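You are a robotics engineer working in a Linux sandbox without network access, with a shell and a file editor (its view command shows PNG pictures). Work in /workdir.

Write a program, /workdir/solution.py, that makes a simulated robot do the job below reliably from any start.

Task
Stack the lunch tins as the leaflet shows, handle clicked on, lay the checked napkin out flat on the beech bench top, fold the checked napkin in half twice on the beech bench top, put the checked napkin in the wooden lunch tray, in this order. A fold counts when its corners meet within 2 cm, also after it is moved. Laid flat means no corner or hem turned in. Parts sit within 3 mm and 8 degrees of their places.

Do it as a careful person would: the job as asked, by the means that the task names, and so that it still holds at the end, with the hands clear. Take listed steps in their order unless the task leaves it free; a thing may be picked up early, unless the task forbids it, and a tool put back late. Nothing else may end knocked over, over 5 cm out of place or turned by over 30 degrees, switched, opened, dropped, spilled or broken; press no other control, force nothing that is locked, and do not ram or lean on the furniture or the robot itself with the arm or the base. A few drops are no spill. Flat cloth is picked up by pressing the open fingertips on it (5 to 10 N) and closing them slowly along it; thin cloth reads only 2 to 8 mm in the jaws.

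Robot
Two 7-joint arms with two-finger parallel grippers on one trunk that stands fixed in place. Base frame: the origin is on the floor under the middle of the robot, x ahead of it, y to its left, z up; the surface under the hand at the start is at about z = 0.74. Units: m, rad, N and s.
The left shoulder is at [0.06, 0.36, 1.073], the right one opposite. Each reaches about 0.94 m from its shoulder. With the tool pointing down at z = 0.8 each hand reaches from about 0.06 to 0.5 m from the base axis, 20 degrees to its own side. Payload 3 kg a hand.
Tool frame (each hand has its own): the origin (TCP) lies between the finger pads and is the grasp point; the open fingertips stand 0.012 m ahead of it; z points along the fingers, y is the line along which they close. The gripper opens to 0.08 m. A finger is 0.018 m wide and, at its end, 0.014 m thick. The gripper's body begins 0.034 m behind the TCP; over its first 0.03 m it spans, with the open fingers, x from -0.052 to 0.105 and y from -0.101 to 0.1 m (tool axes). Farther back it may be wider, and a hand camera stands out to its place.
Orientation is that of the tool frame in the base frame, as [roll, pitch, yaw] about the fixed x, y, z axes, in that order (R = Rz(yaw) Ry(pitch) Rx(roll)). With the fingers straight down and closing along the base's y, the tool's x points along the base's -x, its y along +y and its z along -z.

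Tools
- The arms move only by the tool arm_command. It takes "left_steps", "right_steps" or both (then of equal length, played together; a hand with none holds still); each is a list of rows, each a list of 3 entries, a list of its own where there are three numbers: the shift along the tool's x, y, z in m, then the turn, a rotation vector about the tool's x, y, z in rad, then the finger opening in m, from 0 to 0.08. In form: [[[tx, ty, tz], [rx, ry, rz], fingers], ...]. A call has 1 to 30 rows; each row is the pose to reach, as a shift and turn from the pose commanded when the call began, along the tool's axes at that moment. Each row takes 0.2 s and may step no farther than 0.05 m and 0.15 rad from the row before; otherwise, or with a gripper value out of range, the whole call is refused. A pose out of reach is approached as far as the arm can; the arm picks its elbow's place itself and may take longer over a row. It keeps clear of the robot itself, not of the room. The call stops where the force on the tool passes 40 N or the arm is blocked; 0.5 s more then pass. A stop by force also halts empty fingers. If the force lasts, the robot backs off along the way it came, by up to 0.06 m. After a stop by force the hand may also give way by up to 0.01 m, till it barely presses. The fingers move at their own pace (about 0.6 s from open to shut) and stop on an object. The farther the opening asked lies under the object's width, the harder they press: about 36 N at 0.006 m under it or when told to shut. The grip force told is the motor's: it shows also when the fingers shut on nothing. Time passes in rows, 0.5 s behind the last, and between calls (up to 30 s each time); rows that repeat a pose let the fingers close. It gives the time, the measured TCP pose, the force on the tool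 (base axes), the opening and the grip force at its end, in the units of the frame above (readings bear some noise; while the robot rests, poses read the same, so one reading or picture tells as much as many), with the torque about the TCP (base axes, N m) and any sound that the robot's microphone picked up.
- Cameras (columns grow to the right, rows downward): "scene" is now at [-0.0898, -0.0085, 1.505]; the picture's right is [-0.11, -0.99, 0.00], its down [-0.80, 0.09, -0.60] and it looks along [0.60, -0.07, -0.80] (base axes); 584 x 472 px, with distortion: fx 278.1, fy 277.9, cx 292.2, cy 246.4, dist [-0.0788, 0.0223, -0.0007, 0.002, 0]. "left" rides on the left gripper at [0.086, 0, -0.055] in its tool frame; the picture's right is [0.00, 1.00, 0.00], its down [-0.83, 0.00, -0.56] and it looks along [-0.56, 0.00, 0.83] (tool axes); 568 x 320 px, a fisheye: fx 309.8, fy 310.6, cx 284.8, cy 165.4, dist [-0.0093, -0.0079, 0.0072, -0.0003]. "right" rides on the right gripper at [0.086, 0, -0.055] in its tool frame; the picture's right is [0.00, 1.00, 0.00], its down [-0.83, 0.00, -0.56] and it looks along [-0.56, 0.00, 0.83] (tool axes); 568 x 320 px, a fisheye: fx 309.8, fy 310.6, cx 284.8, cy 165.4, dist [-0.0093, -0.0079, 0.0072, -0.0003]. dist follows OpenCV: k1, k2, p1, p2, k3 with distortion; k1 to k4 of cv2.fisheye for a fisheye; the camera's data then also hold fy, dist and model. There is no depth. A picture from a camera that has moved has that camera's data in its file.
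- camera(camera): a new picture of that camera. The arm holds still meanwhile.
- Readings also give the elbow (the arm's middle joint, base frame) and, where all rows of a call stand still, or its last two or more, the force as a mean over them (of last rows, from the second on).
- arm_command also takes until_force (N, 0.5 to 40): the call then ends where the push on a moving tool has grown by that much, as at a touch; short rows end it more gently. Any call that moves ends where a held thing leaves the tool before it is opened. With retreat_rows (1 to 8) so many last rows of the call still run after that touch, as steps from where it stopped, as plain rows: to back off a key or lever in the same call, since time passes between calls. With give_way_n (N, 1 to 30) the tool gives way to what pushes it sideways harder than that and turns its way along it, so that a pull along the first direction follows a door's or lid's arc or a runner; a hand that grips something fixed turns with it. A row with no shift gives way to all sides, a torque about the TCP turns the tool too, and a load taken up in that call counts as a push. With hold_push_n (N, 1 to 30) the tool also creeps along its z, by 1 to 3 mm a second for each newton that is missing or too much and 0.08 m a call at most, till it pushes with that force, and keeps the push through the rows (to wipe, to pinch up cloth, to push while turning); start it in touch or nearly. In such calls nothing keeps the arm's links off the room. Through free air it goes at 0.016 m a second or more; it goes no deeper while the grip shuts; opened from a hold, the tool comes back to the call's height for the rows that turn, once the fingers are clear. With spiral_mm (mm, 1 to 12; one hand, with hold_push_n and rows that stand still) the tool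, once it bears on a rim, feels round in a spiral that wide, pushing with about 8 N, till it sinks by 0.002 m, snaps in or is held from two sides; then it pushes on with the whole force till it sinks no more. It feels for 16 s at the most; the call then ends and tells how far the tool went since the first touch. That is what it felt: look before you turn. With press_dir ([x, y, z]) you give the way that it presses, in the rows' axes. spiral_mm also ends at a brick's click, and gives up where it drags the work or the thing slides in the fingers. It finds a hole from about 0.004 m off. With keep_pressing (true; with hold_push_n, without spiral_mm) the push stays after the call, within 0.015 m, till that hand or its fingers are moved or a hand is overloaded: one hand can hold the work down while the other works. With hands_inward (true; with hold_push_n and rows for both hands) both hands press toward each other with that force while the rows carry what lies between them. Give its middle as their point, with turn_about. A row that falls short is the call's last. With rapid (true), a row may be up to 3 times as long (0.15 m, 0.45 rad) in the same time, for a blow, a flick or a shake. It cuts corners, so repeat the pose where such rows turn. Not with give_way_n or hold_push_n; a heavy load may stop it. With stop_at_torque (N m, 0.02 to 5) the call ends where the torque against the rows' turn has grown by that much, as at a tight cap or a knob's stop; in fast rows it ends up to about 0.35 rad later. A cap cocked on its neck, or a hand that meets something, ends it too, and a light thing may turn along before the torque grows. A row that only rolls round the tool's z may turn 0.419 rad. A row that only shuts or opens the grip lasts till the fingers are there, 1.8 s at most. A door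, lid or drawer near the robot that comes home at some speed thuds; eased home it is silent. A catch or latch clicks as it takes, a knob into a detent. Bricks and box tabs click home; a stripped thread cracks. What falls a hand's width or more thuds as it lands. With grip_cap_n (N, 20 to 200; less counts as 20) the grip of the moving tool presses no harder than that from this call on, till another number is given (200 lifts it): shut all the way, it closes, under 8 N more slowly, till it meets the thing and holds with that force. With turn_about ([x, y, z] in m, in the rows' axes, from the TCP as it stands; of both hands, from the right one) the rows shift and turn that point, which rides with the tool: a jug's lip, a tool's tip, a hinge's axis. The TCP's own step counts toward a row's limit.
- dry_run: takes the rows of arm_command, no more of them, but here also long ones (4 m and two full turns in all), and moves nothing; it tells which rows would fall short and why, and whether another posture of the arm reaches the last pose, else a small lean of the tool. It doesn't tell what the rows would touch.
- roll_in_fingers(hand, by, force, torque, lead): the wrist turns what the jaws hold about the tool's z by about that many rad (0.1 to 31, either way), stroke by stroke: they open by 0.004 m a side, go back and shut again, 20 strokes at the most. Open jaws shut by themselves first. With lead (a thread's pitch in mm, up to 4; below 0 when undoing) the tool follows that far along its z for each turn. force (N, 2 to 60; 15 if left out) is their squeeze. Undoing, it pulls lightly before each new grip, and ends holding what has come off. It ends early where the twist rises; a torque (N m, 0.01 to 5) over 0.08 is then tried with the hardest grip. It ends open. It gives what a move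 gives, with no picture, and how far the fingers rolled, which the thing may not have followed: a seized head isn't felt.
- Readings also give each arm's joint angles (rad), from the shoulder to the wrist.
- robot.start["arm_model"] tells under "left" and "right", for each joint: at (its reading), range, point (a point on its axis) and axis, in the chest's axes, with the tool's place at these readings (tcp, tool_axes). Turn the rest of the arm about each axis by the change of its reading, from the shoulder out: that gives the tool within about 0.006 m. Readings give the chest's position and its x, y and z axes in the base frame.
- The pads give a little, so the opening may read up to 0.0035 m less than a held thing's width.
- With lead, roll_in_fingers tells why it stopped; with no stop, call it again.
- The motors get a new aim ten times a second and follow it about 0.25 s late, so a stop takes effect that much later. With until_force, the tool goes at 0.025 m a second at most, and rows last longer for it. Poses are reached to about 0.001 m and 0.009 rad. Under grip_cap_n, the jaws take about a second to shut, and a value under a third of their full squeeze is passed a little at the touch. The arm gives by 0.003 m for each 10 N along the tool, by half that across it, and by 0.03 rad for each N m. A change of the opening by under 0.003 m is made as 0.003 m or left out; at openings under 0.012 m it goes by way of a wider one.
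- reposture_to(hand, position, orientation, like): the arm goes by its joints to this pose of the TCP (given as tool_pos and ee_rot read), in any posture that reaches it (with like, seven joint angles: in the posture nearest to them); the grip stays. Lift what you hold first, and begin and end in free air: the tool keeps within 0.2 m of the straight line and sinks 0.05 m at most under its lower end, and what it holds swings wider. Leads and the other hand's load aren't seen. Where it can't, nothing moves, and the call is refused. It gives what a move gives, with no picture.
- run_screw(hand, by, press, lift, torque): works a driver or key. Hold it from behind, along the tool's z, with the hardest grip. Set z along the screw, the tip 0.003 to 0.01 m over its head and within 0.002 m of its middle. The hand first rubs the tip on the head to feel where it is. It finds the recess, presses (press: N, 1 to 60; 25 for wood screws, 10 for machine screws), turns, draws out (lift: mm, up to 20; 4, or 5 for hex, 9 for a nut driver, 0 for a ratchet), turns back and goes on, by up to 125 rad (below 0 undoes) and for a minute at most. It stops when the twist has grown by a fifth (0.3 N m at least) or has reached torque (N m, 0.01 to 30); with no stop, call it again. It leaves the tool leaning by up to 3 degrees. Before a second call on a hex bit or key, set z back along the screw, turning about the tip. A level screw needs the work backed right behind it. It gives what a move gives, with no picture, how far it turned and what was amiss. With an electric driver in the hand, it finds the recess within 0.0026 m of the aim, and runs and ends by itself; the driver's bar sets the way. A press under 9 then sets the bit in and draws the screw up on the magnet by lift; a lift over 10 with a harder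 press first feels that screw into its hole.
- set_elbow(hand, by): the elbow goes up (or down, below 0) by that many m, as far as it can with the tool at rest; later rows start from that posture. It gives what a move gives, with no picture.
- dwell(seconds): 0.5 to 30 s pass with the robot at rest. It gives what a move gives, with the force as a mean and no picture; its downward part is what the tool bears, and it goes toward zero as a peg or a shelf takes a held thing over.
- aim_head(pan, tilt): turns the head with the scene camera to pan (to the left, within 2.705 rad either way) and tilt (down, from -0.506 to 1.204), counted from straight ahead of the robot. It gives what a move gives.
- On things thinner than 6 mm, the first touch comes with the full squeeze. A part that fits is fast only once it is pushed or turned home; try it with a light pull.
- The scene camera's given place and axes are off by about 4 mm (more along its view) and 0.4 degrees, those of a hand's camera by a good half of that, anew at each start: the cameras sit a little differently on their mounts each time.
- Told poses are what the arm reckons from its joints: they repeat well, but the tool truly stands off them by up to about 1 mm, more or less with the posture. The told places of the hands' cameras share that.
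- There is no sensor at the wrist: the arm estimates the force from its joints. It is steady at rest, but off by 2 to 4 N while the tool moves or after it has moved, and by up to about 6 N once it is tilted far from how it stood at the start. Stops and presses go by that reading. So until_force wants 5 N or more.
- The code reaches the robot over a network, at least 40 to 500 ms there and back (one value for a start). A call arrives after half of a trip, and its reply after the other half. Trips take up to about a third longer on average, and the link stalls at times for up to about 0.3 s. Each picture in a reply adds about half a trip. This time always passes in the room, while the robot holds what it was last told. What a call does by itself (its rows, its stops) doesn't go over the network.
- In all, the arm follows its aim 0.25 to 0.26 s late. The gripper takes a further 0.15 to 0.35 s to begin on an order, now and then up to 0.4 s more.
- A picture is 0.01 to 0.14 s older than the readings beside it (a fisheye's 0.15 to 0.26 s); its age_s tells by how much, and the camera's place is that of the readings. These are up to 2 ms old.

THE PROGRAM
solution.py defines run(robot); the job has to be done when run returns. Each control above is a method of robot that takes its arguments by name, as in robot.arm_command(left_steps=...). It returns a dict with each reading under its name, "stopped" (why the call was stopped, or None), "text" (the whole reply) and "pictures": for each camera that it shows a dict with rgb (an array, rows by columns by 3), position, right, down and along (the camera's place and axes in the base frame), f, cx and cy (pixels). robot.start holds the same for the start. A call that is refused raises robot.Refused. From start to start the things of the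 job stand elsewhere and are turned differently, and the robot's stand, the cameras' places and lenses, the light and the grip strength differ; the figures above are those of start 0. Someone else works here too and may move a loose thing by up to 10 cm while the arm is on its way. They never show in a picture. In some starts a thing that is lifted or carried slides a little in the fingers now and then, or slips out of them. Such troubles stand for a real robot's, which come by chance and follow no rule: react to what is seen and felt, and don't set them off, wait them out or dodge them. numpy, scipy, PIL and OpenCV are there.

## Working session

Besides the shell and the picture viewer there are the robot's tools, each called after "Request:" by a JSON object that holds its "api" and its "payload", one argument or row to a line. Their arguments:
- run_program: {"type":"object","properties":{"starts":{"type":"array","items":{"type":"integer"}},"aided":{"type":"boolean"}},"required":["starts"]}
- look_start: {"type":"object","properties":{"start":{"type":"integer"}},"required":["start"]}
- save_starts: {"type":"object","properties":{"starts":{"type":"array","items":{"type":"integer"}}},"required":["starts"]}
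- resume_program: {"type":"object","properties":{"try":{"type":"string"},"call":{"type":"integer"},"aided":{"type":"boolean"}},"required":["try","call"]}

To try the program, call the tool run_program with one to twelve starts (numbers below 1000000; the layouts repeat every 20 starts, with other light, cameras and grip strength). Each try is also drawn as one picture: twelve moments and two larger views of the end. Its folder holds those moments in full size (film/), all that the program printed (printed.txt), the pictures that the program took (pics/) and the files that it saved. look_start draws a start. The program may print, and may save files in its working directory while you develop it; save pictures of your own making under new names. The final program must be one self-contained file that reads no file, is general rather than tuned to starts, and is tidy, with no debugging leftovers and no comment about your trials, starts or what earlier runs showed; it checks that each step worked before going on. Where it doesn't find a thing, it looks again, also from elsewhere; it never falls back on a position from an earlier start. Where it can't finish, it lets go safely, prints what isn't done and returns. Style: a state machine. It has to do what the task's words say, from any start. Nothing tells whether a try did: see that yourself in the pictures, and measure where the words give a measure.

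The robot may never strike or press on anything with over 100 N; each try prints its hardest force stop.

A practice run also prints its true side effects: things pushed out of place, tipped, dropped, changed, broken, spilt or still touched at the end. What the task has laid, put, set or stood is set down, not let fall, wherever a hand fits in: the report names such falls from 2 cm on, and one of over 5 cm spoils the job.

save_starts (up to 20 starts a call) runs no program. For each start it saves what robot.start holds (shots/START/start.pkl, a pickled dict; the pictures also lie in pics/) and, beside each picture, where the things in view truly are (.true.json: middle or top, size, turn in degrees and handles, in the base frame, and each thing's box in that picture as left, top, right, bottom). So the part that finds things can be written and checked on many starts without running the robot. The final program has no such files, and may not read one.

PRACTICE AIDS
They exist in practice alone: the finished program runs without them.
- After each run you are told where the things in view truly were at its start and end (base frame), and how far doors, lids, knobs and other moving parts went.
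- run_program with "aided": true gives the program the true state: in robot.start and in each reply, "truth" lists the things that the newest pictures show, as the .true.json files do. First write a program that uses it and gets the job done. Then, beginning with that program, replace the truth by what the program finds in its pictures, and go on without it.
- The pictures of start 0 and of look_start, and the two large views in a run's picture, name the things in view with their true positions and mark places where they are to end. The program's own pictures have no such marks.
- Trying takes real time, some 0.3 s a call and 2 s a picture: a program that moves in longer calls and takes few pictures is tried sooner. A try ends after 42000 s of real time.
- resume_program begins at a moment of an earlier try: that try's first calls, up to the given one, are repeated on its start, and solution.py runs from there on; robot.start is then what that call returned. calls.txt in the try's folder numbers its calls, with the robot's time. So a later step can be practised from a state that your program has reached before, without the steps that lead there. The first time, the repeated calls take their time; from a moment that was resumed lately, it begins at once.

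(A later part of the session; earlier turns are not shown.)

```bash
cd /workdir; ls dev; wc -l dev/p*.py
```

```text
a.png
b.png
build.sh
dbg.py
ed.py
exp1.py
last.sh
layouts.py
lg.sh
lib0.py
m.py
mont.png
mont.py
old_p6_v1.py
old_p7_v2.py
old_p7_v3.py
old_p7_v4.py
old_p7_v4b.py
p1_core.py
p2_arms.py
p3_room.py
p4_partsee.py
p5_tins.py
p6_clothsee.py
p7_napkin.py
p8_tray.py
p9_job.py
t_bias.py
t_crop.py
t_d.py
t_dims.py
t_far.py
t_find.py
t_fit.py
t_h2.py
t_h3.py
t_h4.py
t_h5.py
t_h6.py
t_h7.py
t_handle.py
t_heap.py
t_held.py
t_hem.py
t_inhand.py
t_leaf.py
t_lid2.py
t_mock.py
t_moved.py
t_pair.py
t_plan.py
t_plan2.py
t_raw.py
t_room.py
t_seg.py
t_show.py
t_show2.py
t_smoke.py
t_sv.py
t_tray.py
t_z.py
tl.py
vis.py
x_29.py
x_30.py
x_33.py
x_34.py
x_35.py
x_36.py
x_37.py
x_all.py
x_cloth2.py
x_cloth3.py
x_f1.py
x_f2.py
x_f3.py
x_f4.py
x_f5.py
x_f6.py
x_k1.py
x_lib.py
x_nap.py
x_r1.py
x_room.py
x_survey.py
x_t1.py
x_t2.py
  252 dev/p1_core.py
  117 dev/p2_arms.py
  124 dev/p3_room.py
  220 dev/p4_partsee.py
  311 dev/p5_tins.py
  180 dev/p6_clothsee.py
  570 dev/p7_napkin.py
   73 dev/p8_tray.py
  117 dev/p9_job.py
 1964 total
```

```bash
cd /workdir/dev; cat p1_core.py p2_arms.py
```

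```text
"""Stack the lunch tins, then flatten the napkin, fold it twice and put it in the tray."""
from contextlib import suppress
from dataclasses import dataclass, replace
from itertools import combinations, product

import cv2
import numpy as np
from scipy import ndimage, optimize
from scipy.spatial.transform import Rotation

HANDS = ("left", "right")
SIDE = {"left": 1.0, "right": -1.0}
SHOULDER = {hand: np.array([0.06, 0.36 * SIDE[hand], 1.073]) for hand in HANDS}
BENCH_Z = 0.74
FINGERTIP = 0.0125
OPEN = 0.08
CAMERA_AT = np.array([0.086, 0.0, -0.055])
CAMERA_ALONG = np.array([-0.56, 0.0, 0.83]) / np.hypot(0.56, 0.83)
UP = np.array([0.0, 0.0, 1.0])


class Trouble(Exception):
    """A step did not work."""


# ---------------------------------------------------------------- geometry

def vec(*parts):
    return np.hstack(parts).astype(float)


def unit(v):
    return np.asarray(v, float) / (np.linalg.norm(v) + 1e-12)


def dist(a, b):
    return float(np.linalg.norm(np.subtract(a, b)))


def heading(angle):
    return np.array([np.cos(angle), np.sin(angle)])


def bearing(v):
    return float(np.arctan2(v[1], v[0]))


def across(v):
    return np.array([-v[1], v[0]])


def nearest_angle(angle, wish, period=np.pi):
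    """The angle plus whole periods that lies nearest to the wished one."""
    return wish + (angle - wish + period / 2) % period - period / 2


def turn(rotvec):
    return cv2.Rodrigues(np.asarray(rotvec, float))[0]


def fit_line(points):
    """A point on the best straight line through the points, and its direction."""
    middle = points.mean(0)
    return middle, np.linalg.svd(points - middle, full_matrices=False)[2][0]


def crossing(first, second):
    normals = np.array([across(first[1]), across(second[1])])
    return np.linalg.lstsq(normals, [normals[0] @ first[0], normals[1] @ second[0]], rcond=None)[0]


def best(options, margin, enough=0.02):
    """The first option that has enough margin, else the one with most, and its margin."""
    rated = []
    for option in options:
        rated.append((option, margin(option)))
        if rated[-1][1] >= enough:
            break
    if not rated:
        raise Trouble("there is no way to do it")
    return max(rated, key=lambda entry: entry[1])


@dataclass(frozen=True)
class Pose:
    """A tool pose: fingers down with the camera facing yaw, then leaned by a level rotation vector."""
    point: np.ndarray
    yaw: float
    opening: float = OPEN
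    lean: tuple = (0.0, 0.0)

    @property
    def axes(self):
        return turn(vec(self.lean, 0)) @ turn(UP * self.yaw) @ np.diag([-1.0, 1.0, -1.0])

    @property
    def flange(self):
        return self.point - 0.21 * self.axes[:, 2]

    def but(self, **changes):
        return replace(self, **changes)

    def shifted(self, x=0.0, y=0.0, z=0.0):
        return self.but(point=self.point + (x, y, z))

    def at_height(self, z):
        return self.but(point=vec(self.point[:2], z))

    def pitched(self, angle):
        """Leaned about the line of the jaws; above 0 the fingertips swing the way the camera faces."""
        return self.but(lean=self.lean - angle * across(heading(self.yaw)))

    def toward(self, goal, share):
        return Pose(self.point + (goal.point - self.point) * share, self.yaw + (goal.yaw - self.yaw) * share,
                    goal.opening, self.lean + np.subtract(goal.lean, self.lean) * share)

    def reach(self, hand):
        """How far the arm, with its elbow up, stays from being too folded or too stretched."""
        fingers, flange = self.axes[:, 2], self.flange - SHOULDER[hand]
        along = flange @ fingers
        span = np.hypot(along, np.linalg.norm(flange - along * fingers) - 0.088)
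        return min(span - 0.275, 0.71 - span)

    def within_reach(self, hand, most=0.7):
        """Leaned toward or away from the shoulder no more than the arm needs."""
        hinge = across(unit((self.point - SHOULDER[hand])[:2]))
        angles = sorted(np.arange(-most, most + 0.01, 0.05), key=abs)
        leaned = (self.but(lean=self.lean + hinge * angle) for angle in [0.0] + angles)
        return best(leaned, lambda pose: pose.reach(hand), 0.01)[0]


def pair(middle, angle, span, z, opening=0.0, pitch=0.0, twists=(0.0, 0.0)):
    """Poses of both hands on a line that runs from right to left at an angle, cameras outward but for the twists."""
    poses = {}
    for hand, yaw, twist in zip(HANDS, (angle - np.pi, angle), twists):
        pose = Pose(vec(middle + SIDE[hand] * heading(angle) * span / 2, z), yaw, opening).pitched(pitch)
        poses[hand] = pose.but(yaw=yaw + twist)
    return poses


def arm_gap(poses):
    """How far, seen from above, each wrist stays from the other forearm."""
    gaps = []
    for hand, other in (HANDS, HANDS[::-1]):
        arm, wrist = ((poses[h].flange - SHOULDER[other])[:2] for h in (other, hand))
        gaps.append(dist(wrist, unit(arm) * np.clip(wrist @ unit(arm), 0, np.linalg.norm(arm) - 0.088)))
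    return min(gaps) - 0.165


def viewpoint(target, distance, yaw, slant=0.0, opening=OPEN):
    """The pose from which the hand's camera looks at a point, slanted forward from straight down."""
    pose = Pose(np.zeros(3), yaw, opening).pitched(slant - np.arctan2(-CAMERA_ALONG[0], CAMERA_ALONG[2]))
    return pose.but(point=target - pose.axes @ (CAMERA_AT + CAMERA_ALONG * distance))


def easy_yaw(hand, yaw):
    """Of two opposite ways to hold the hand, the one that suits its wrist."""
    return nearest_angle(yaw, -SIDE[hand] * 0.8)


# ---------------------------------------------------------------- pictures

class View:
    """One picture with its camera model."""

    def __init__(self, picture):
        self.rgb = np.asarray(picture["rgb"])
        self.place = np.array(picture["position"], float)
        u, _, vt = np.linalg.svd(np.array([picture[k] for k in ("right", "down", "along")], float))
        self.axes = u @ vt
        self.focal = np.array([picture["f"], picture.get("fy", picture["f"])])
        self.centre = np.array([picture["cx"], picture["cy"]])
        self.lens = np.array(picture["dist"], float)
        self.fisheye = picture["model"] == "fisheye"
        self.clear = np.ones(self.rgb.shape[:2], np.float32)

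    def hide(self, points):
        """Leave out the part of the picture that a solid with these outer points covers."""
        cv2.fillConvexPoly(self.clear, cv2.convexHull(np.int32(self.project(points))), 0)

    def hide_fingers(self, point, axes, opening):
        for side in (-1, 1):
            outline = [[x, side * (opening / 2 + y), z] for x in (-0.013, 0.013)
                       for y, z in ((-0.002, 0.014), (0.017, 0.014), (0.05, -0.03), (0.0, -0.03))]
            self.hide(point + np.array(outline) @ axes.T)

    def project(self, points):
        """Pixels of points in the base frame."""
        q = (np.asarray(points, float) - self.place) @ self.axes.T
        k = self.lens
        if self.fisheye:
            r = np.hypot(q[..., 0], q[..., 1]) + 1e-12
            t = np.arctan2(r, q[..., 2])
            xy = q[..., :2] * (t * np.polyval([*k[::-1], 1], t * t) / r)[..., None]
        else:
            x, y = np.moveaxis(np.clip(q[..., :2] / np.maximum(q[..., 2:], 1e-3), -2, 2), -1, 0)
            r2 = x * x + y * y
            g = np.polyval([k[4], k[1], k[0], 1], r2)
            xy = np.stack([x * g + 2 * k[2] * x * y + k[3] * (r2 + 2 * x * x),
                           y * g + k[2] * (r2 + 2 * y * y) + 2 * k[3] * x * y], -1)
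        return xy * self.focal + self.centre

    def sample(self, points, image=None):
        """The picture's values at a two-dimensional array of points."""
        uv = self.project(points).astype(np.float32)
        return cv2.remap(self.rgb if image is None else image, uv[..., 0], uv[..., 1], cv2.INTER_LINEAR)


class Plan:
    """A picture redrawn as a map of one level plane; rows run along x, columns along y."""

    def __init__(self, view, middle, half, z, cell):
        steps = np.arange(-round(half / cell), round(half / cell) + 1) * cell
        self.origin, self.cell, self.z = np.asarray(middle[:2]) + steps[0], cell, z
        self.xy = np.stack(np.meshgrid(middle[0] + steps, middle[1] + steps, indexing="ij"), -1)
        points = np.dstack([self.xy, np.full(self.xy.shape[:2], z)])
        self.rgb = view.sample(points).astype(np.float32)
        self.seen = view.sample(points, view.clear) > 0.99

    def place(self, index):
        return self.origin + np.asarray(index, float) * self.cell

    def at(self, image, xy):
        """Values of a map-sized image at places."""
        index = np.moveaxis((np.asarray(xy) - self.origin) / self.cell, -1, 0)
        return ndimage.map_coordinates(image.astype(np.float32), index, order=1)

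    def grown(self, mask, by):
        """The mask grown by a distance, or shrunk where that is below 0."""
        if by < 0:
            return ~self.grown(~mask, -by)
        return cv2.distanceTransform((~mask).astype(np.uint8), cv2.DIST_L2, 5) * self.cell <= by

    def closed(self, mask, by):
        return self.grown(self.grown(mask, by), -by)

    def opened(self, mask, by):
        return self.grown(self.grown(mask, -by), by)


def chroma(rgb):
    """How much redder than green and how much greener than blue the colours are, as logarithms."""
    r, g, b = np.moveaxis(np.log(rgb + 6.0), -1, 0)
    return r - g, g - b


def largest_patch(mask, weight=None):
    labels, count = ndimage.label(mask)
    if not count:
        return mask
    sizes = ndimage.sum(mask if weight is None else weight, labels, range(1, count + 1))
    return labels == 1 + int(np.argmax(sizes))


# ---------------------------------------------------------------- the arms

GIVE = 0.0005


class Arms:
    """Moves the hands through poses and keeps track of what they were last told."""

    def __init__(self, robot):
        self.robot = robot
        self.reading = robot.start
        self.heard = ""
        self.pressed = set()
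        self.pose = {h: Pose(np.zeros(3), -SIDE[h] * 1.2, min(max(self.width(h), 0.0), OPEN)) for h in HANDS}
        self.pose = {h: self.measured(h) for h in HANDS}

    def width(self, hand):
        return self.reading[hand + "_gripper_width"]

    def force(self, hand):
        return np.array(self.reading[hand + "_wrist_force"])

    def measured(self, hand):
        axes = Rotation.from_euler("xyz", self.reading[hand + "_ee_rot"]).as_matrix()
        lean = unit(np.cross(-UP, axes[:, 2])) * np.arccos(np.clip(-axes[2, 2], -1, 1))
        yaw = nearest_angle(bearing(-(turn(-lean) @ axes)[:, 0]), self.pose[hand].yaw, 2 * np.pi)
        return Pose(np.array(self.reading[hand + "_tool_pos"], float), yaw, self.pose[hand].opening, lean[:2])

    def play(self, rows, **options):
        """Send poses of 0.2 s each; returns why the robot stopped early, or None."""
        for first in range(0, len(next(iter(rows.values()))), 30):
            steps = {}
            for hand, poses in rows.items():
                origin, back = self.pose[hand].point, self.pose[hand].axes.T
                steps[hand + "_steps"] = [
                    [(back @ (p.point - origin)).tolist(), Rotation.from_matrix(back @ p.axes).as_rotvec().tolist(),
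                     float(p.opening)] for p in poses[first:first + 30]]
            self.reading = self.robot.arm_command(**steps, **options)
            self.heard += self.reading["text"].partition("heard:")[2]
            stopped = self.reading["stopped"]
            for hand, poses in rows.items():
                self.keep_track(hand, poses[first:first + 30][-1], stopped, "hold_push_n" in options)
            if stopped:
                return stopped
        return None

    def keep_track(self, hand, goal, stopped, pressing):
        """A press leaves the commanded pose deeper than the hand; it is estimated, and measured once the hand is free."""
        risen = goal.point[2] - self.pose[hand].point[2]
        self.pose[hand] = goal
        measured, fingers = self.measured(hand), goal.axes[:, 2]
        if stopped:
            self.pose[hand] = measured
        elif pressing:
            depth = (measured.point - goal.point - GIVE * self.force(hand)) @ fingers
            self.pose[hand] = goal.shifted(*depth * fingers)
        elif hand in self.pressed and risen > 0.02:
            self.pose[hand] = goal.but(point=measured.point)
            self.pressed.remove(hand)
        if pressing:
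            self.pressed.add(hand)

    def rows(self, routes, speed):
        """Cut routes with equal numbers of waypoints into rows that the hands play together."""
        rows = {hand: [] for hand in routes}
        last = {hand: self.pose[hand] for hand in routes}
        for goals in zip(*routes.values()):
            goals = dict(zip(routes, goals))
            need = max(max(dist(last[h].point, g.point) / (0.2 * speed),
                           (abs(g.yaw - last[h].yaw) + dist(g.lean, last[h].lean)) / 0.14) for h, g in goals.items())
            count = max(int(np.ceil(need - 1e-6)), 1)
            for hand, goal in goals.items():
                rows[hand] += [last[hand].toward(goal, (k + 1) / count) for k in range(count)]
            last = goals
        return rows

    def follow(self, routes, speed=0.24, ease=0, leeway=0.02, **options):
        """Move hands along waypoints, the last stretch in at least ease rows; any stop on the way is trouble."""
        routes = {hand: list(route) for hand, route in routes.items()}
        for hand, route in routes.items():
            before = ([self.pose[hand]] + route)[-2]
            route[-1:-1] = [before.toward(route[-1], k / ease) for k in range(1, ease)]
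        stopped = self.play(self.rows(routes, speed), **options)
        if stopped:
            raise Trouble(stopped)
        for hand in routes:
            short = dist(self.measured(hand).point, self.pose[hand].point)
            if short > 0.02:
                self.pose[hand] = self.measured(hand)
            if short > leeway:
                raise Trouble(f"the {hand} hand fell short")

    def go(self, hand, *route, **options):
        self.follow({hand: route}, **options)

    def look(self, camera):
        view = View(self.robot.camera(camera=camera)["pictures"][camera])
        if camera in HANDS:
            pose = self.measured(camera)
            view.hide_fingers(pose.point, pose.axes, self.width(camera))
        return view

    def travel(self, goals, room, **options):
        """Up, across and down to poses, high enough to pass over whatever stands in the way."""
        if all(dist(self.pose[hand].point, goal.point) < 0.1 for hand, goal in goals.items()):
            return self.follow({hand: [goal] for hand, goal in goals.items()}, **options)
        for height in (0.85, 0.98, 1.1):
            routes = {}
            for hand, goal in goals.items():
                ends = self.pose[hand], goal
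                routes[hand] = [p.at_height(max(p.point[2], height)).within_reach(hand) for p in ends] + [goal]
            if all(room.clearance(a.toward(b, share)) > 0.025
                   for a, b, _ in routes.values() for share in np.linspace(0.1, 0.9, 9)):
                break
        self.follow(routes, **options)
```

```bash
cd /workdir/dev; cat p3_room.py p6_clothsee.py
```

```text
# ---------------------------------------------------------------- the room

TRAY_HALF = 0.125
TRAY_FLOOR = 0.745
TRAY_TOP = 0.77
BOARD_HALF = 0.16
BOARD_Z = 0.752
HAND_BALLS = np.array([[0, y, -0.069, 0.035] for y in (-0.07, -0.035, 0, 0.035, 0.07)] + [
    [0, 0, -0.005, 0.02], [0, 0.03, -0.02, 0.015], [0, -0.03, -0.02, 0.015], [-0.033, 0, -0.056, 0.022],
    [0.05, 0, -0.065, 0.025], [0.086, 0, -0.06, 0.026], [0, 0, -0.16, 0.06]])


@dataclass(frozen=True)
class Square:
    centre: np.ndarray
    yaw: float
    half: float

    def gap(self, points):
        """Distances of points from the square, below 0 inside it."""
        way = heading(self.yaw)
        beyond = np.abs((points - self.centre) @ np.array([way, across(way)]).T) - self.half
        return np.linalg.norm(np.maximum(beyond, 0), axis=-1) + np.minimum(beyond.max(-1), 0)

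    def rim(self):
        return rectangle(self.centre, self.yaw, 2 * self.half, 2 * self.half)


def rectangle(centre, angle, length, width):
    """Points along the sides of a rectangle whose length lies at an angle."""
    a, b = heading(angle) * length / 2, across(heading(angle)) * width / 2
    corners = centre + np.array([a + b, a - b, -a - b, b - a, a + b])
    return np.vstack([np.linspace(p, q, 6, endpoint=False) for p, q in zip(corners, corners[1:])])


@dataclass
class Room:
    """The bench's near and right edges and what stands on it; posts are rows of x, y, radius and top."""
    near: float
    right: float
    board: Square
    tray: Square
    posts: np.ndarray

    def floor_gap(self, points, tray=True):
        """The least distance of points on the bench from its edges and from the things on it."""
        gaps = [points[:, 0] - self.near, points[:, 1] - self.right, self.board.gap(points),
                np.linalg.norm(points[:, None] - self.posts[:, :2], axis=-1) - self.posts[:, 2]]
        return min(gap.min() for gap in gaps + [self.tray.gap(points)] * tray)

    def level(self, xy):
        """The height of the surface at a place."""
        return BOARD_Z if self.board.gap(xy) < 0.03 else TRAY_FLOOR if self.tray.gap(xy) < 0 else BENCH_Z

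    def clearance(self, pose):
        """How far a hand stays from the things that stand up from the bench."""
        balls = pose.point + HAND_BALLS[:, :3] @ pose.axes.T
        beside = np.linalg.norm(balls[:, None, :2] - self.posts[:, :2], axis=-1) - self.posts[:, 2]
        posts = np.maximum(beside, balls[:, 2:] - self.posts[:, 3]).min(1, initial=1)
        walls = np.maximum(abs(self.tray.gap(balls[:, :2])), balls[:, 2] - TRAY_TOP + 0.008)
        return (np.minimum(posts, walls) - HAND_BALLS[:, 3]).min()

    def wrist_gap(self, hand, pose):
        """How far the wrist, which stands off the hand toward the shoulder, stays from those things."""
        fingers, arm = pose.axes[:, 2], SHOULDER[hand] - pose.flange
        wrist = pose.flange + 0.088 * unit(arm - fingers * (arm @ fingers))
        beside = np.linalg.norm(wrist[:2] - self.posts[:, :2], axis=-1) - self.posts[:, 2]
        return np.hypot(np.maximum(beside, 0), np.maximum(wrist[2] - self.posts[:, 3], 0)).min(initial=1) - 0.075

    def ease(self, poses):
        """The least margin that hands have to the limits of their arms and wrists, to things and to each other."""
        margins = [arm_gap(poses)] if len(poses) == 2 else []
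        for hand, pose in poses.items():
            twist = SIDE[hand] * (pose.yaw - bearing(pose.point - SHOULDER[hand]))
            margins += [pose.reach(hand), 0.1 * min(1.9 - twist, twist + 3.45), self.clearance(pose), self.wrist_gap(hand, pose)]
        return min(margins)


def find_square(plan, redness, half):
    """The square of that size which is redder along the inside of its sides than outside them, or None."""
    steps = np.arange(-round(1.5 * half / plan.cell), round(1.5 * half / plan.cell) + 1) * plan.cell
    grid = np.stack(np.meshgrid(steps, steps, indexing="ij"), -1)
    found = []
    for yaw in np.radians(np.arange(-45, 45, 2.5)):
        score = 0
        for way in (heading(yaw + k * np.pi / 2) for k in range(4)):
            inside = (half - grid @ way) / 0.01
            kernel = inside * np.exp(-inside ** 2) * (abs(grid @ across(way)) < half - 0.01)
            score += np.clip(cv2.filter2D(np.float32(redness), -1, 2 * kernel / abs(kernel).sum()), -0.15, 0.15) / 4
        found.append((score.max(), Square(plan.xy.reshape(-1, 2)[score.argmax()], yaw, half)))
    score, square = max(found, key=lambda entry: entry[0])
    return square if score > 0.045 else None


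def find_room(view):
    """The room as the head's camera shows it, or None."""
    plan = Plan(view, (0.62, -0.08), 0.78, BENCH_Z + 0.008, 0.004)
    x, y = np.moveaxis(plan.xy, -1, 0)
    redness, yellowness = chroma(cv2.GaussianBlur(plan.rgb, (0, 0), 0.8))
    middle = plan.seen & (np.hypot(x - 0.7, y + 0.15) < 0.25)
    red, yellow = np.median(redness[middle]), np.median(yellowness[middle])
    wood = plan.seen & (yellowness > 0.62 * yellow) & (redness > 0.4 * red)
    patch = largest_patch(plan.opened(wood, 0.012), middle)
    near = np.median(np.where(patch, x, np.inf).min(0)[patch.any(0)]) + 0.016
    right = np.median(np.where(patch, y, np.inf).min(1)[patch.any(1)][:150])
    shade = np.where(wood | (redness > red), np.clip(redness - red, -0.1, 0.25), 0)
    tray = find_square(plan, shade, TRAY_HALF)
    board = tray and find_square(plan, shade * (tray.gap(plan.xy) > 0.04), BOARD_HALF)
    if not board:
        return None
    others = plan.seen & ~wood & (x > near + 0.02) & (x < near + 0.7) & (y > right + 0.02) & (y < right + 1.19)
    others = plan.opened(others & (board.gap(plan.xy) > 0.03) & (tray.gap(plan.xy) > 0.02), 0.008)
    labels, count = ndimage.label(plan.closed(others, 0.02))
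    posts = [np.zeros((0, 4))]
    for thing in (labels == k + 1 for k in range(count)):
        napkin_or_arm = redness[thing].mean() > red or x[thing].min() < near + 0.04
        if not napkin_or_arm:
            depth = np.cumsum(thing, 0) * plan.cell
            height = np.minimum(0.02 + 1.4 * depth, 0.27 if thing.sum() * plan.cell ** 2 > 0.03 else 0.035)
            cells = np.dstack([x, y, np.full(x.shape, 0.018), BENCH_Z + height])
            posts.append(cells[::6, ::6][(thing & (depth < 0.2))[::6, ::6]])
    return Room(near, right, board, tray, np.vstack(posts))


# ---------------------------------------------------------------- seeing the napkin

NAPKIN = 0.352
CHECKS = 24
CHECK = NAPKIN / CHECKS


@dataclass
class Corner:
    """A point of the napkin's outline; match tells how much the checks there look like one of its own corners."""
    tip: np.ndarray
    inward: np.ndarray
    angle: float
    flaw: float
    match: float = 0.0

    @property
    def grade(self):
        """About 1 for a corner of the napkin that lies flat, below 0.5 for other points."""
        return self.match - 0.8 * abs(self.angle - np.pi / 2) - 40 * max(self.flaw - 0.002, 0)

    def hem(self, side):
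        """The direction of the hem that leaves the corner to the left (1) or right (-1) of its middle line."""
        return heading(bearing(self.inward) + side * self.angle / 2)


class Cloth:
    """The napkin as it shows in a plan."""

    def __init__(self, plan):
        self.plan = plan
        redness, yellowness = chroma(cv2.GaussianBlur(plan.rgb, (0, 0), 0.7))
        self.redness = redness
        self.mask = self._segment(redness, yellowness)
        self.area = self.mask.sum() * plan.cell ** 2
        self.middle = plan.xy[self.mask].mean(0) if self.area else None
        contours, _ = cv2.findContours(self.mask.astype(np.uint8), cv2.RETR_EXTERNAL, cv2.CHAIN_APPROX_NONE)
        self.outline = self._evened(plan.place(contours[0][:, 0, ::-1])) if self.area > 4e-4 else np.zeros((0, 2))
        self.cut = plan.at(plan.grown(~np.pad(plan.seen[1:-1, 1:-1], 1), 0.004), self.outline) > 0
        self.corners = self._corners()

    def _segment(self, redness, yellowness):
        plan = self.plan
        tint = redness - 1.2 * yellowness
        wood = np.percentile(tint[plan.seen], 35) if plan.seen.any() else 0
        red = plan.opened(plan.seen & (tint > wood + 0.55) & (redness > 0.4), 0.0018)
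        labels, count = ndimage.label(red)
        sizes = np.bincount(labels.ravel()) * plan.cell ** 2
        squares = red & (sizes < 4 * CHECK ** 2)[labels]
        core = largest_patch(plan.closed(squares, 0.016), squares / sizes[labels])
        if len(np.unique(labels[core & squares])) < 6:
            return np.zeros_like(core)
        core = largest_patch(plan.closed(red & plan.grown(core, 0.03), 0.014), core)
        near = plan.grown(core, 1.7 * CHECK)
        around = plan.seen & plan.grown(near, 0.03) & ~near
        on_red_wood = around.any() and np.median(redness[around]) > np.percentile(redness[core], 10) + 0.2
        paleness = np.minimum(redness, 0.3) * (0.4 if on_red_wood else 1) - 1.2 * yellowness
        white = np.percentile(paleness[core], 25)
        floor = np.percentile(paleness[around], 50) if around.any() else wood
        glare = (plan.rgb[..., 1] > 243) & (redness < 0.06) & ~plan.grown(core, 1.1 * CHECK)
        cloth = plan.seen & near & ~glare & (paleness > white - np.clip(0.42 * (white - floor), 0.06, 0.16))
        cloth = plan.opened(ndimage.binary_fill_holes(cloth | core), 0.003)
        return ndimage.binary_fill_holes(largest_patch(plan.closed(cloth, 0.008), core))

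    @staticmethod
    def _evened(outline):
        """The outline with a point every 2 mm."""
        ring = np.vstack([outline, outline[:1]])
        run = np.r_[0, np.cumsum(np.linalg.norm(np.diff(ring, axis=0), axis=1))]
        return np.stack([np.interp(np.arange(0, run[-1], 0.002), run, ring[:, k]) for k in (0, 1)], -1)

    def _corners(self, arm=20):
        """Places where two fairly straight stretches of the outline meet in a point."""
        ring = self.outline
        if len(ring) < 4 * arm:
            return []
        chord = (np.roll(ring, arm, 0) + np.roll(ring, -arm, 0)) / 2
        sharpness = np.linalg.norm(chord - ring, axis=1) * (self.plan.at(self.mask, (chord + ring) / 2) > 0.5)
        peaks = (sharpness == ndimage.maximum_filter1d(sharpness, arm + 1, mode="wrap")) & (sharpness > 0.014)
        found = []
        for i in np.flatnonzero(peaks):
            if self.cut[(i + np.arange(-arm // 2, arm // 2 + 1)) % len(ring)].any():
                continue
            sides = [ring[(i + way * np.arange(5, arm + 5)) % len(ring)] for way in (-1, 1)]
            lines = [fit_line(side) for side in sides]
            ways = [way * np.sign(way @ (middle - ring[i])) for middle, way in lines]
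            tip = crossing(*lines)
            flaw = max(np.abs((side - tip) @ across(way)).max() for side, way in zip(sides, ways))
            if dist(tip, ring[i]) > 0.018:
                tip, flaw = ring[i], flaw + 0.01
            inward = unit(ways[0] + ways[1])
            found.append(Corner(tip, inward, np.arccos(np.clip(ways[0] @ ways[1], -1, 1)), flaw,
                                self._corner_match(tip, inward)))
        return found

    def _likeness(self, points, u, v):
        """Best correlation, over small shifts, of the picture with the checks at check coordinates u and v."""
        shifts = np.array([[x, y] for x in (-1, 0, 1) for y in (-1, 0, 1)]) * 0.003
        seen = np.minimum(self.plan.at(self.redness, points + shifts[:, None]), 0.8)
        stripes = np.array([((u + i) % 2 < 1) * 1.0 + ((v + j) % 2 < 1) for i in (0, 1) for j in (0, 1)])
        seen, checks = [(m - m.mean(1)[:, None]) / (m.std(1)[:, None] + 1e-6) for m in (seen, stripes ** 2)]
        return (checks @ seen.T / len(u)).max(1)

    def _corner_match(self, tip, inward):
        u, v = np.mgrid[0.25:3:0.5, 0.25:3:0.5].reshape(2, -1)
        ways = [heading(bearing(inward) - np.pi / 4 + twist) for twist in (-0.1, 0, 0.1)]
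        return max(self._likeness(tip + CHECK * (np.outer(u, w) + np.outer(v, across(w))), u, v).max() for w in ways)

    def sides(self, corner):
        """A corner's hems, first the one across which the cloth lies flatter."""
        u, v = np.mgrid[0.25:3.5:0.5, 0.25:2:0.5].reshape(2, -1)
        strips = {side: np.outer(u, corner.hem(-side)) + side * np.outer(v, across(corner.hem(-side))) for side in (-1, 1)}
        return sorted(strips, key=lambda side: -self._likeness(corner.tip + CHECK * strips[side], u, v).max())

    def edge_at(self, spot, inward, leeway=0.025):
        """The spot moved along a line onto the outline, or None where the outline does not show there."""
        depth, aside = (self.outline - spot) @ inward, (self.outline - spot) @ across(inward)
        here = (abs(depth) < leeway) & (abs(aside) < 0.012) & ~self.cut
        return spot + inward * np.percentile(depth[here], 20) if here.sum() > 5 else None

    def phase(self, spot, way, breadth=1.75):
        """How far, as an angle, a spot lies along a way behind the beginning of a red stripe; breadth is in checks."""
        t, s = np.mgrid[-1.875:2:0.25, -breadth:breadth:8j].reshape(2, -1)
        seen = self.plan.at(self.redness, spot + CHECK * (np.outer(t, way) + np.outer(s, across(way))))
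        return np.angle(1j * seen @ np.exp(-1j * np.pi * t))

    def halfway(self, a, b):
        """The point between two points of the outline that has as many checks before it as behind it."""
        points = np.linspace(a + unit(b - a) * 2 * CHECK, b - unit(b - a) * 2 * CHECK, 81)
        count = np.unwrap([self.phase(point, unit(b - a)) for point in points])
        if abs((count[-1] - count[0]) / np.pi + 4 - CHECKS) > 1.6:
            return (a + b) / 2
        return points[np.argmin(abs(count - (count[0] + count[-1]) / 2))]

    def bend(self, a, b):
        """How far the outline strays from the straight line between two of its points."""
        i, j = sorted(int(np.argmin(np.linalg.norm(self.outline - p, axis=1))) for p in (a, b))
        stretches = self.outline[i:j + 1], np.vstack([self.outline[j:], self.outline[:i + 1]])
        return np.abs((min(stretches, key=len) - a) @ across(unit(b - a))).max()

    def hems(self):
        """Pairs of the napkin's own corners that have one hem between them, the neatest first."""
        found = []
        for a, b in combinations([k for k in self.corners if k.grade > 0.35], 2):
            way = unit(b.tip - a.tip)
            same_side = (a.inward @ across(way)) * (b.inward @ across(way)) > 0.2
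            if same_side and min(a.inward @ way, -b.inward @ way) > 0.35 and 0.3 < dist(a.tip, b.tip) < 0.37:
                fault = abs(dist(a.tip, b.tip) - NAPKIN) + 0.5 * self.bend(a.tip, b.tip)
                found.append((fault - 0.03 * min(a.grade, b.grade), a, b))
        return [(a, b) for _, a, b in sorted(found, key=lambda entry: entry[0])]

    def quad(self):
        """The corners of the four-sided figure that fits the outline, in order round it, or None."""
        if len(self.outline) < 80 or self.cut.mean() > 0.1:
            return None
        box = cv2.boxPoints(cv2.minAreaRect(self.outline.astype(np.float32))).astype(float)
        lines = []
        for a, b in zip(box, np.roll(box, -1, 0)):
            along = (self.outline - a) @ unit(b - a) / dist(a, b)
            side = self.outline[(abs(along - 0.5) < 0.4) & (abs((self.outline - a) @ across(unit(b - a))) < 0.035)]
            if len(side) < 15:
                return None
            lines.append(fit_line(side))
        return np.array([crossing(lines[k - 1], lines[k]) for k in range(4)])

    def flatness(self):
        """How well the worst part shows the checks of the open napkin, and how much its worst corner or hem lacks."""
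        quad = self.quad()
        if quad is None or self.area < 0.9 * NAPKIN ** 2:
            return 0.0, NAPKIN
        blocks = []
        for i, j in np.mgrid[:CHECKS:4, :CHECKS:4].reshape(2, -1).T:
            u, v = np.mgrid[i + 0.25:i + 4:0.5, j + 0.25:j + 4:0.5].reshape(2, -1)
            s, t = u / CHECKS, v / CHECKS
            blocks.append(self._likeness(np.stack([(1 - s) * (1 - t), s * (1 - t), s * t, (1 - s) * t], -1) @ quad, u, v))
        rim = np.vstack([np.linspace(a, b, 24) for a, b in zip(quad, np.roll(quad, -1, 0))])
        gaps = np.linalg.norm(rim[:, None] - self.outline, axis=-1).min(1)
        return np.min(blocks, 0).max(), gaps.max()
```

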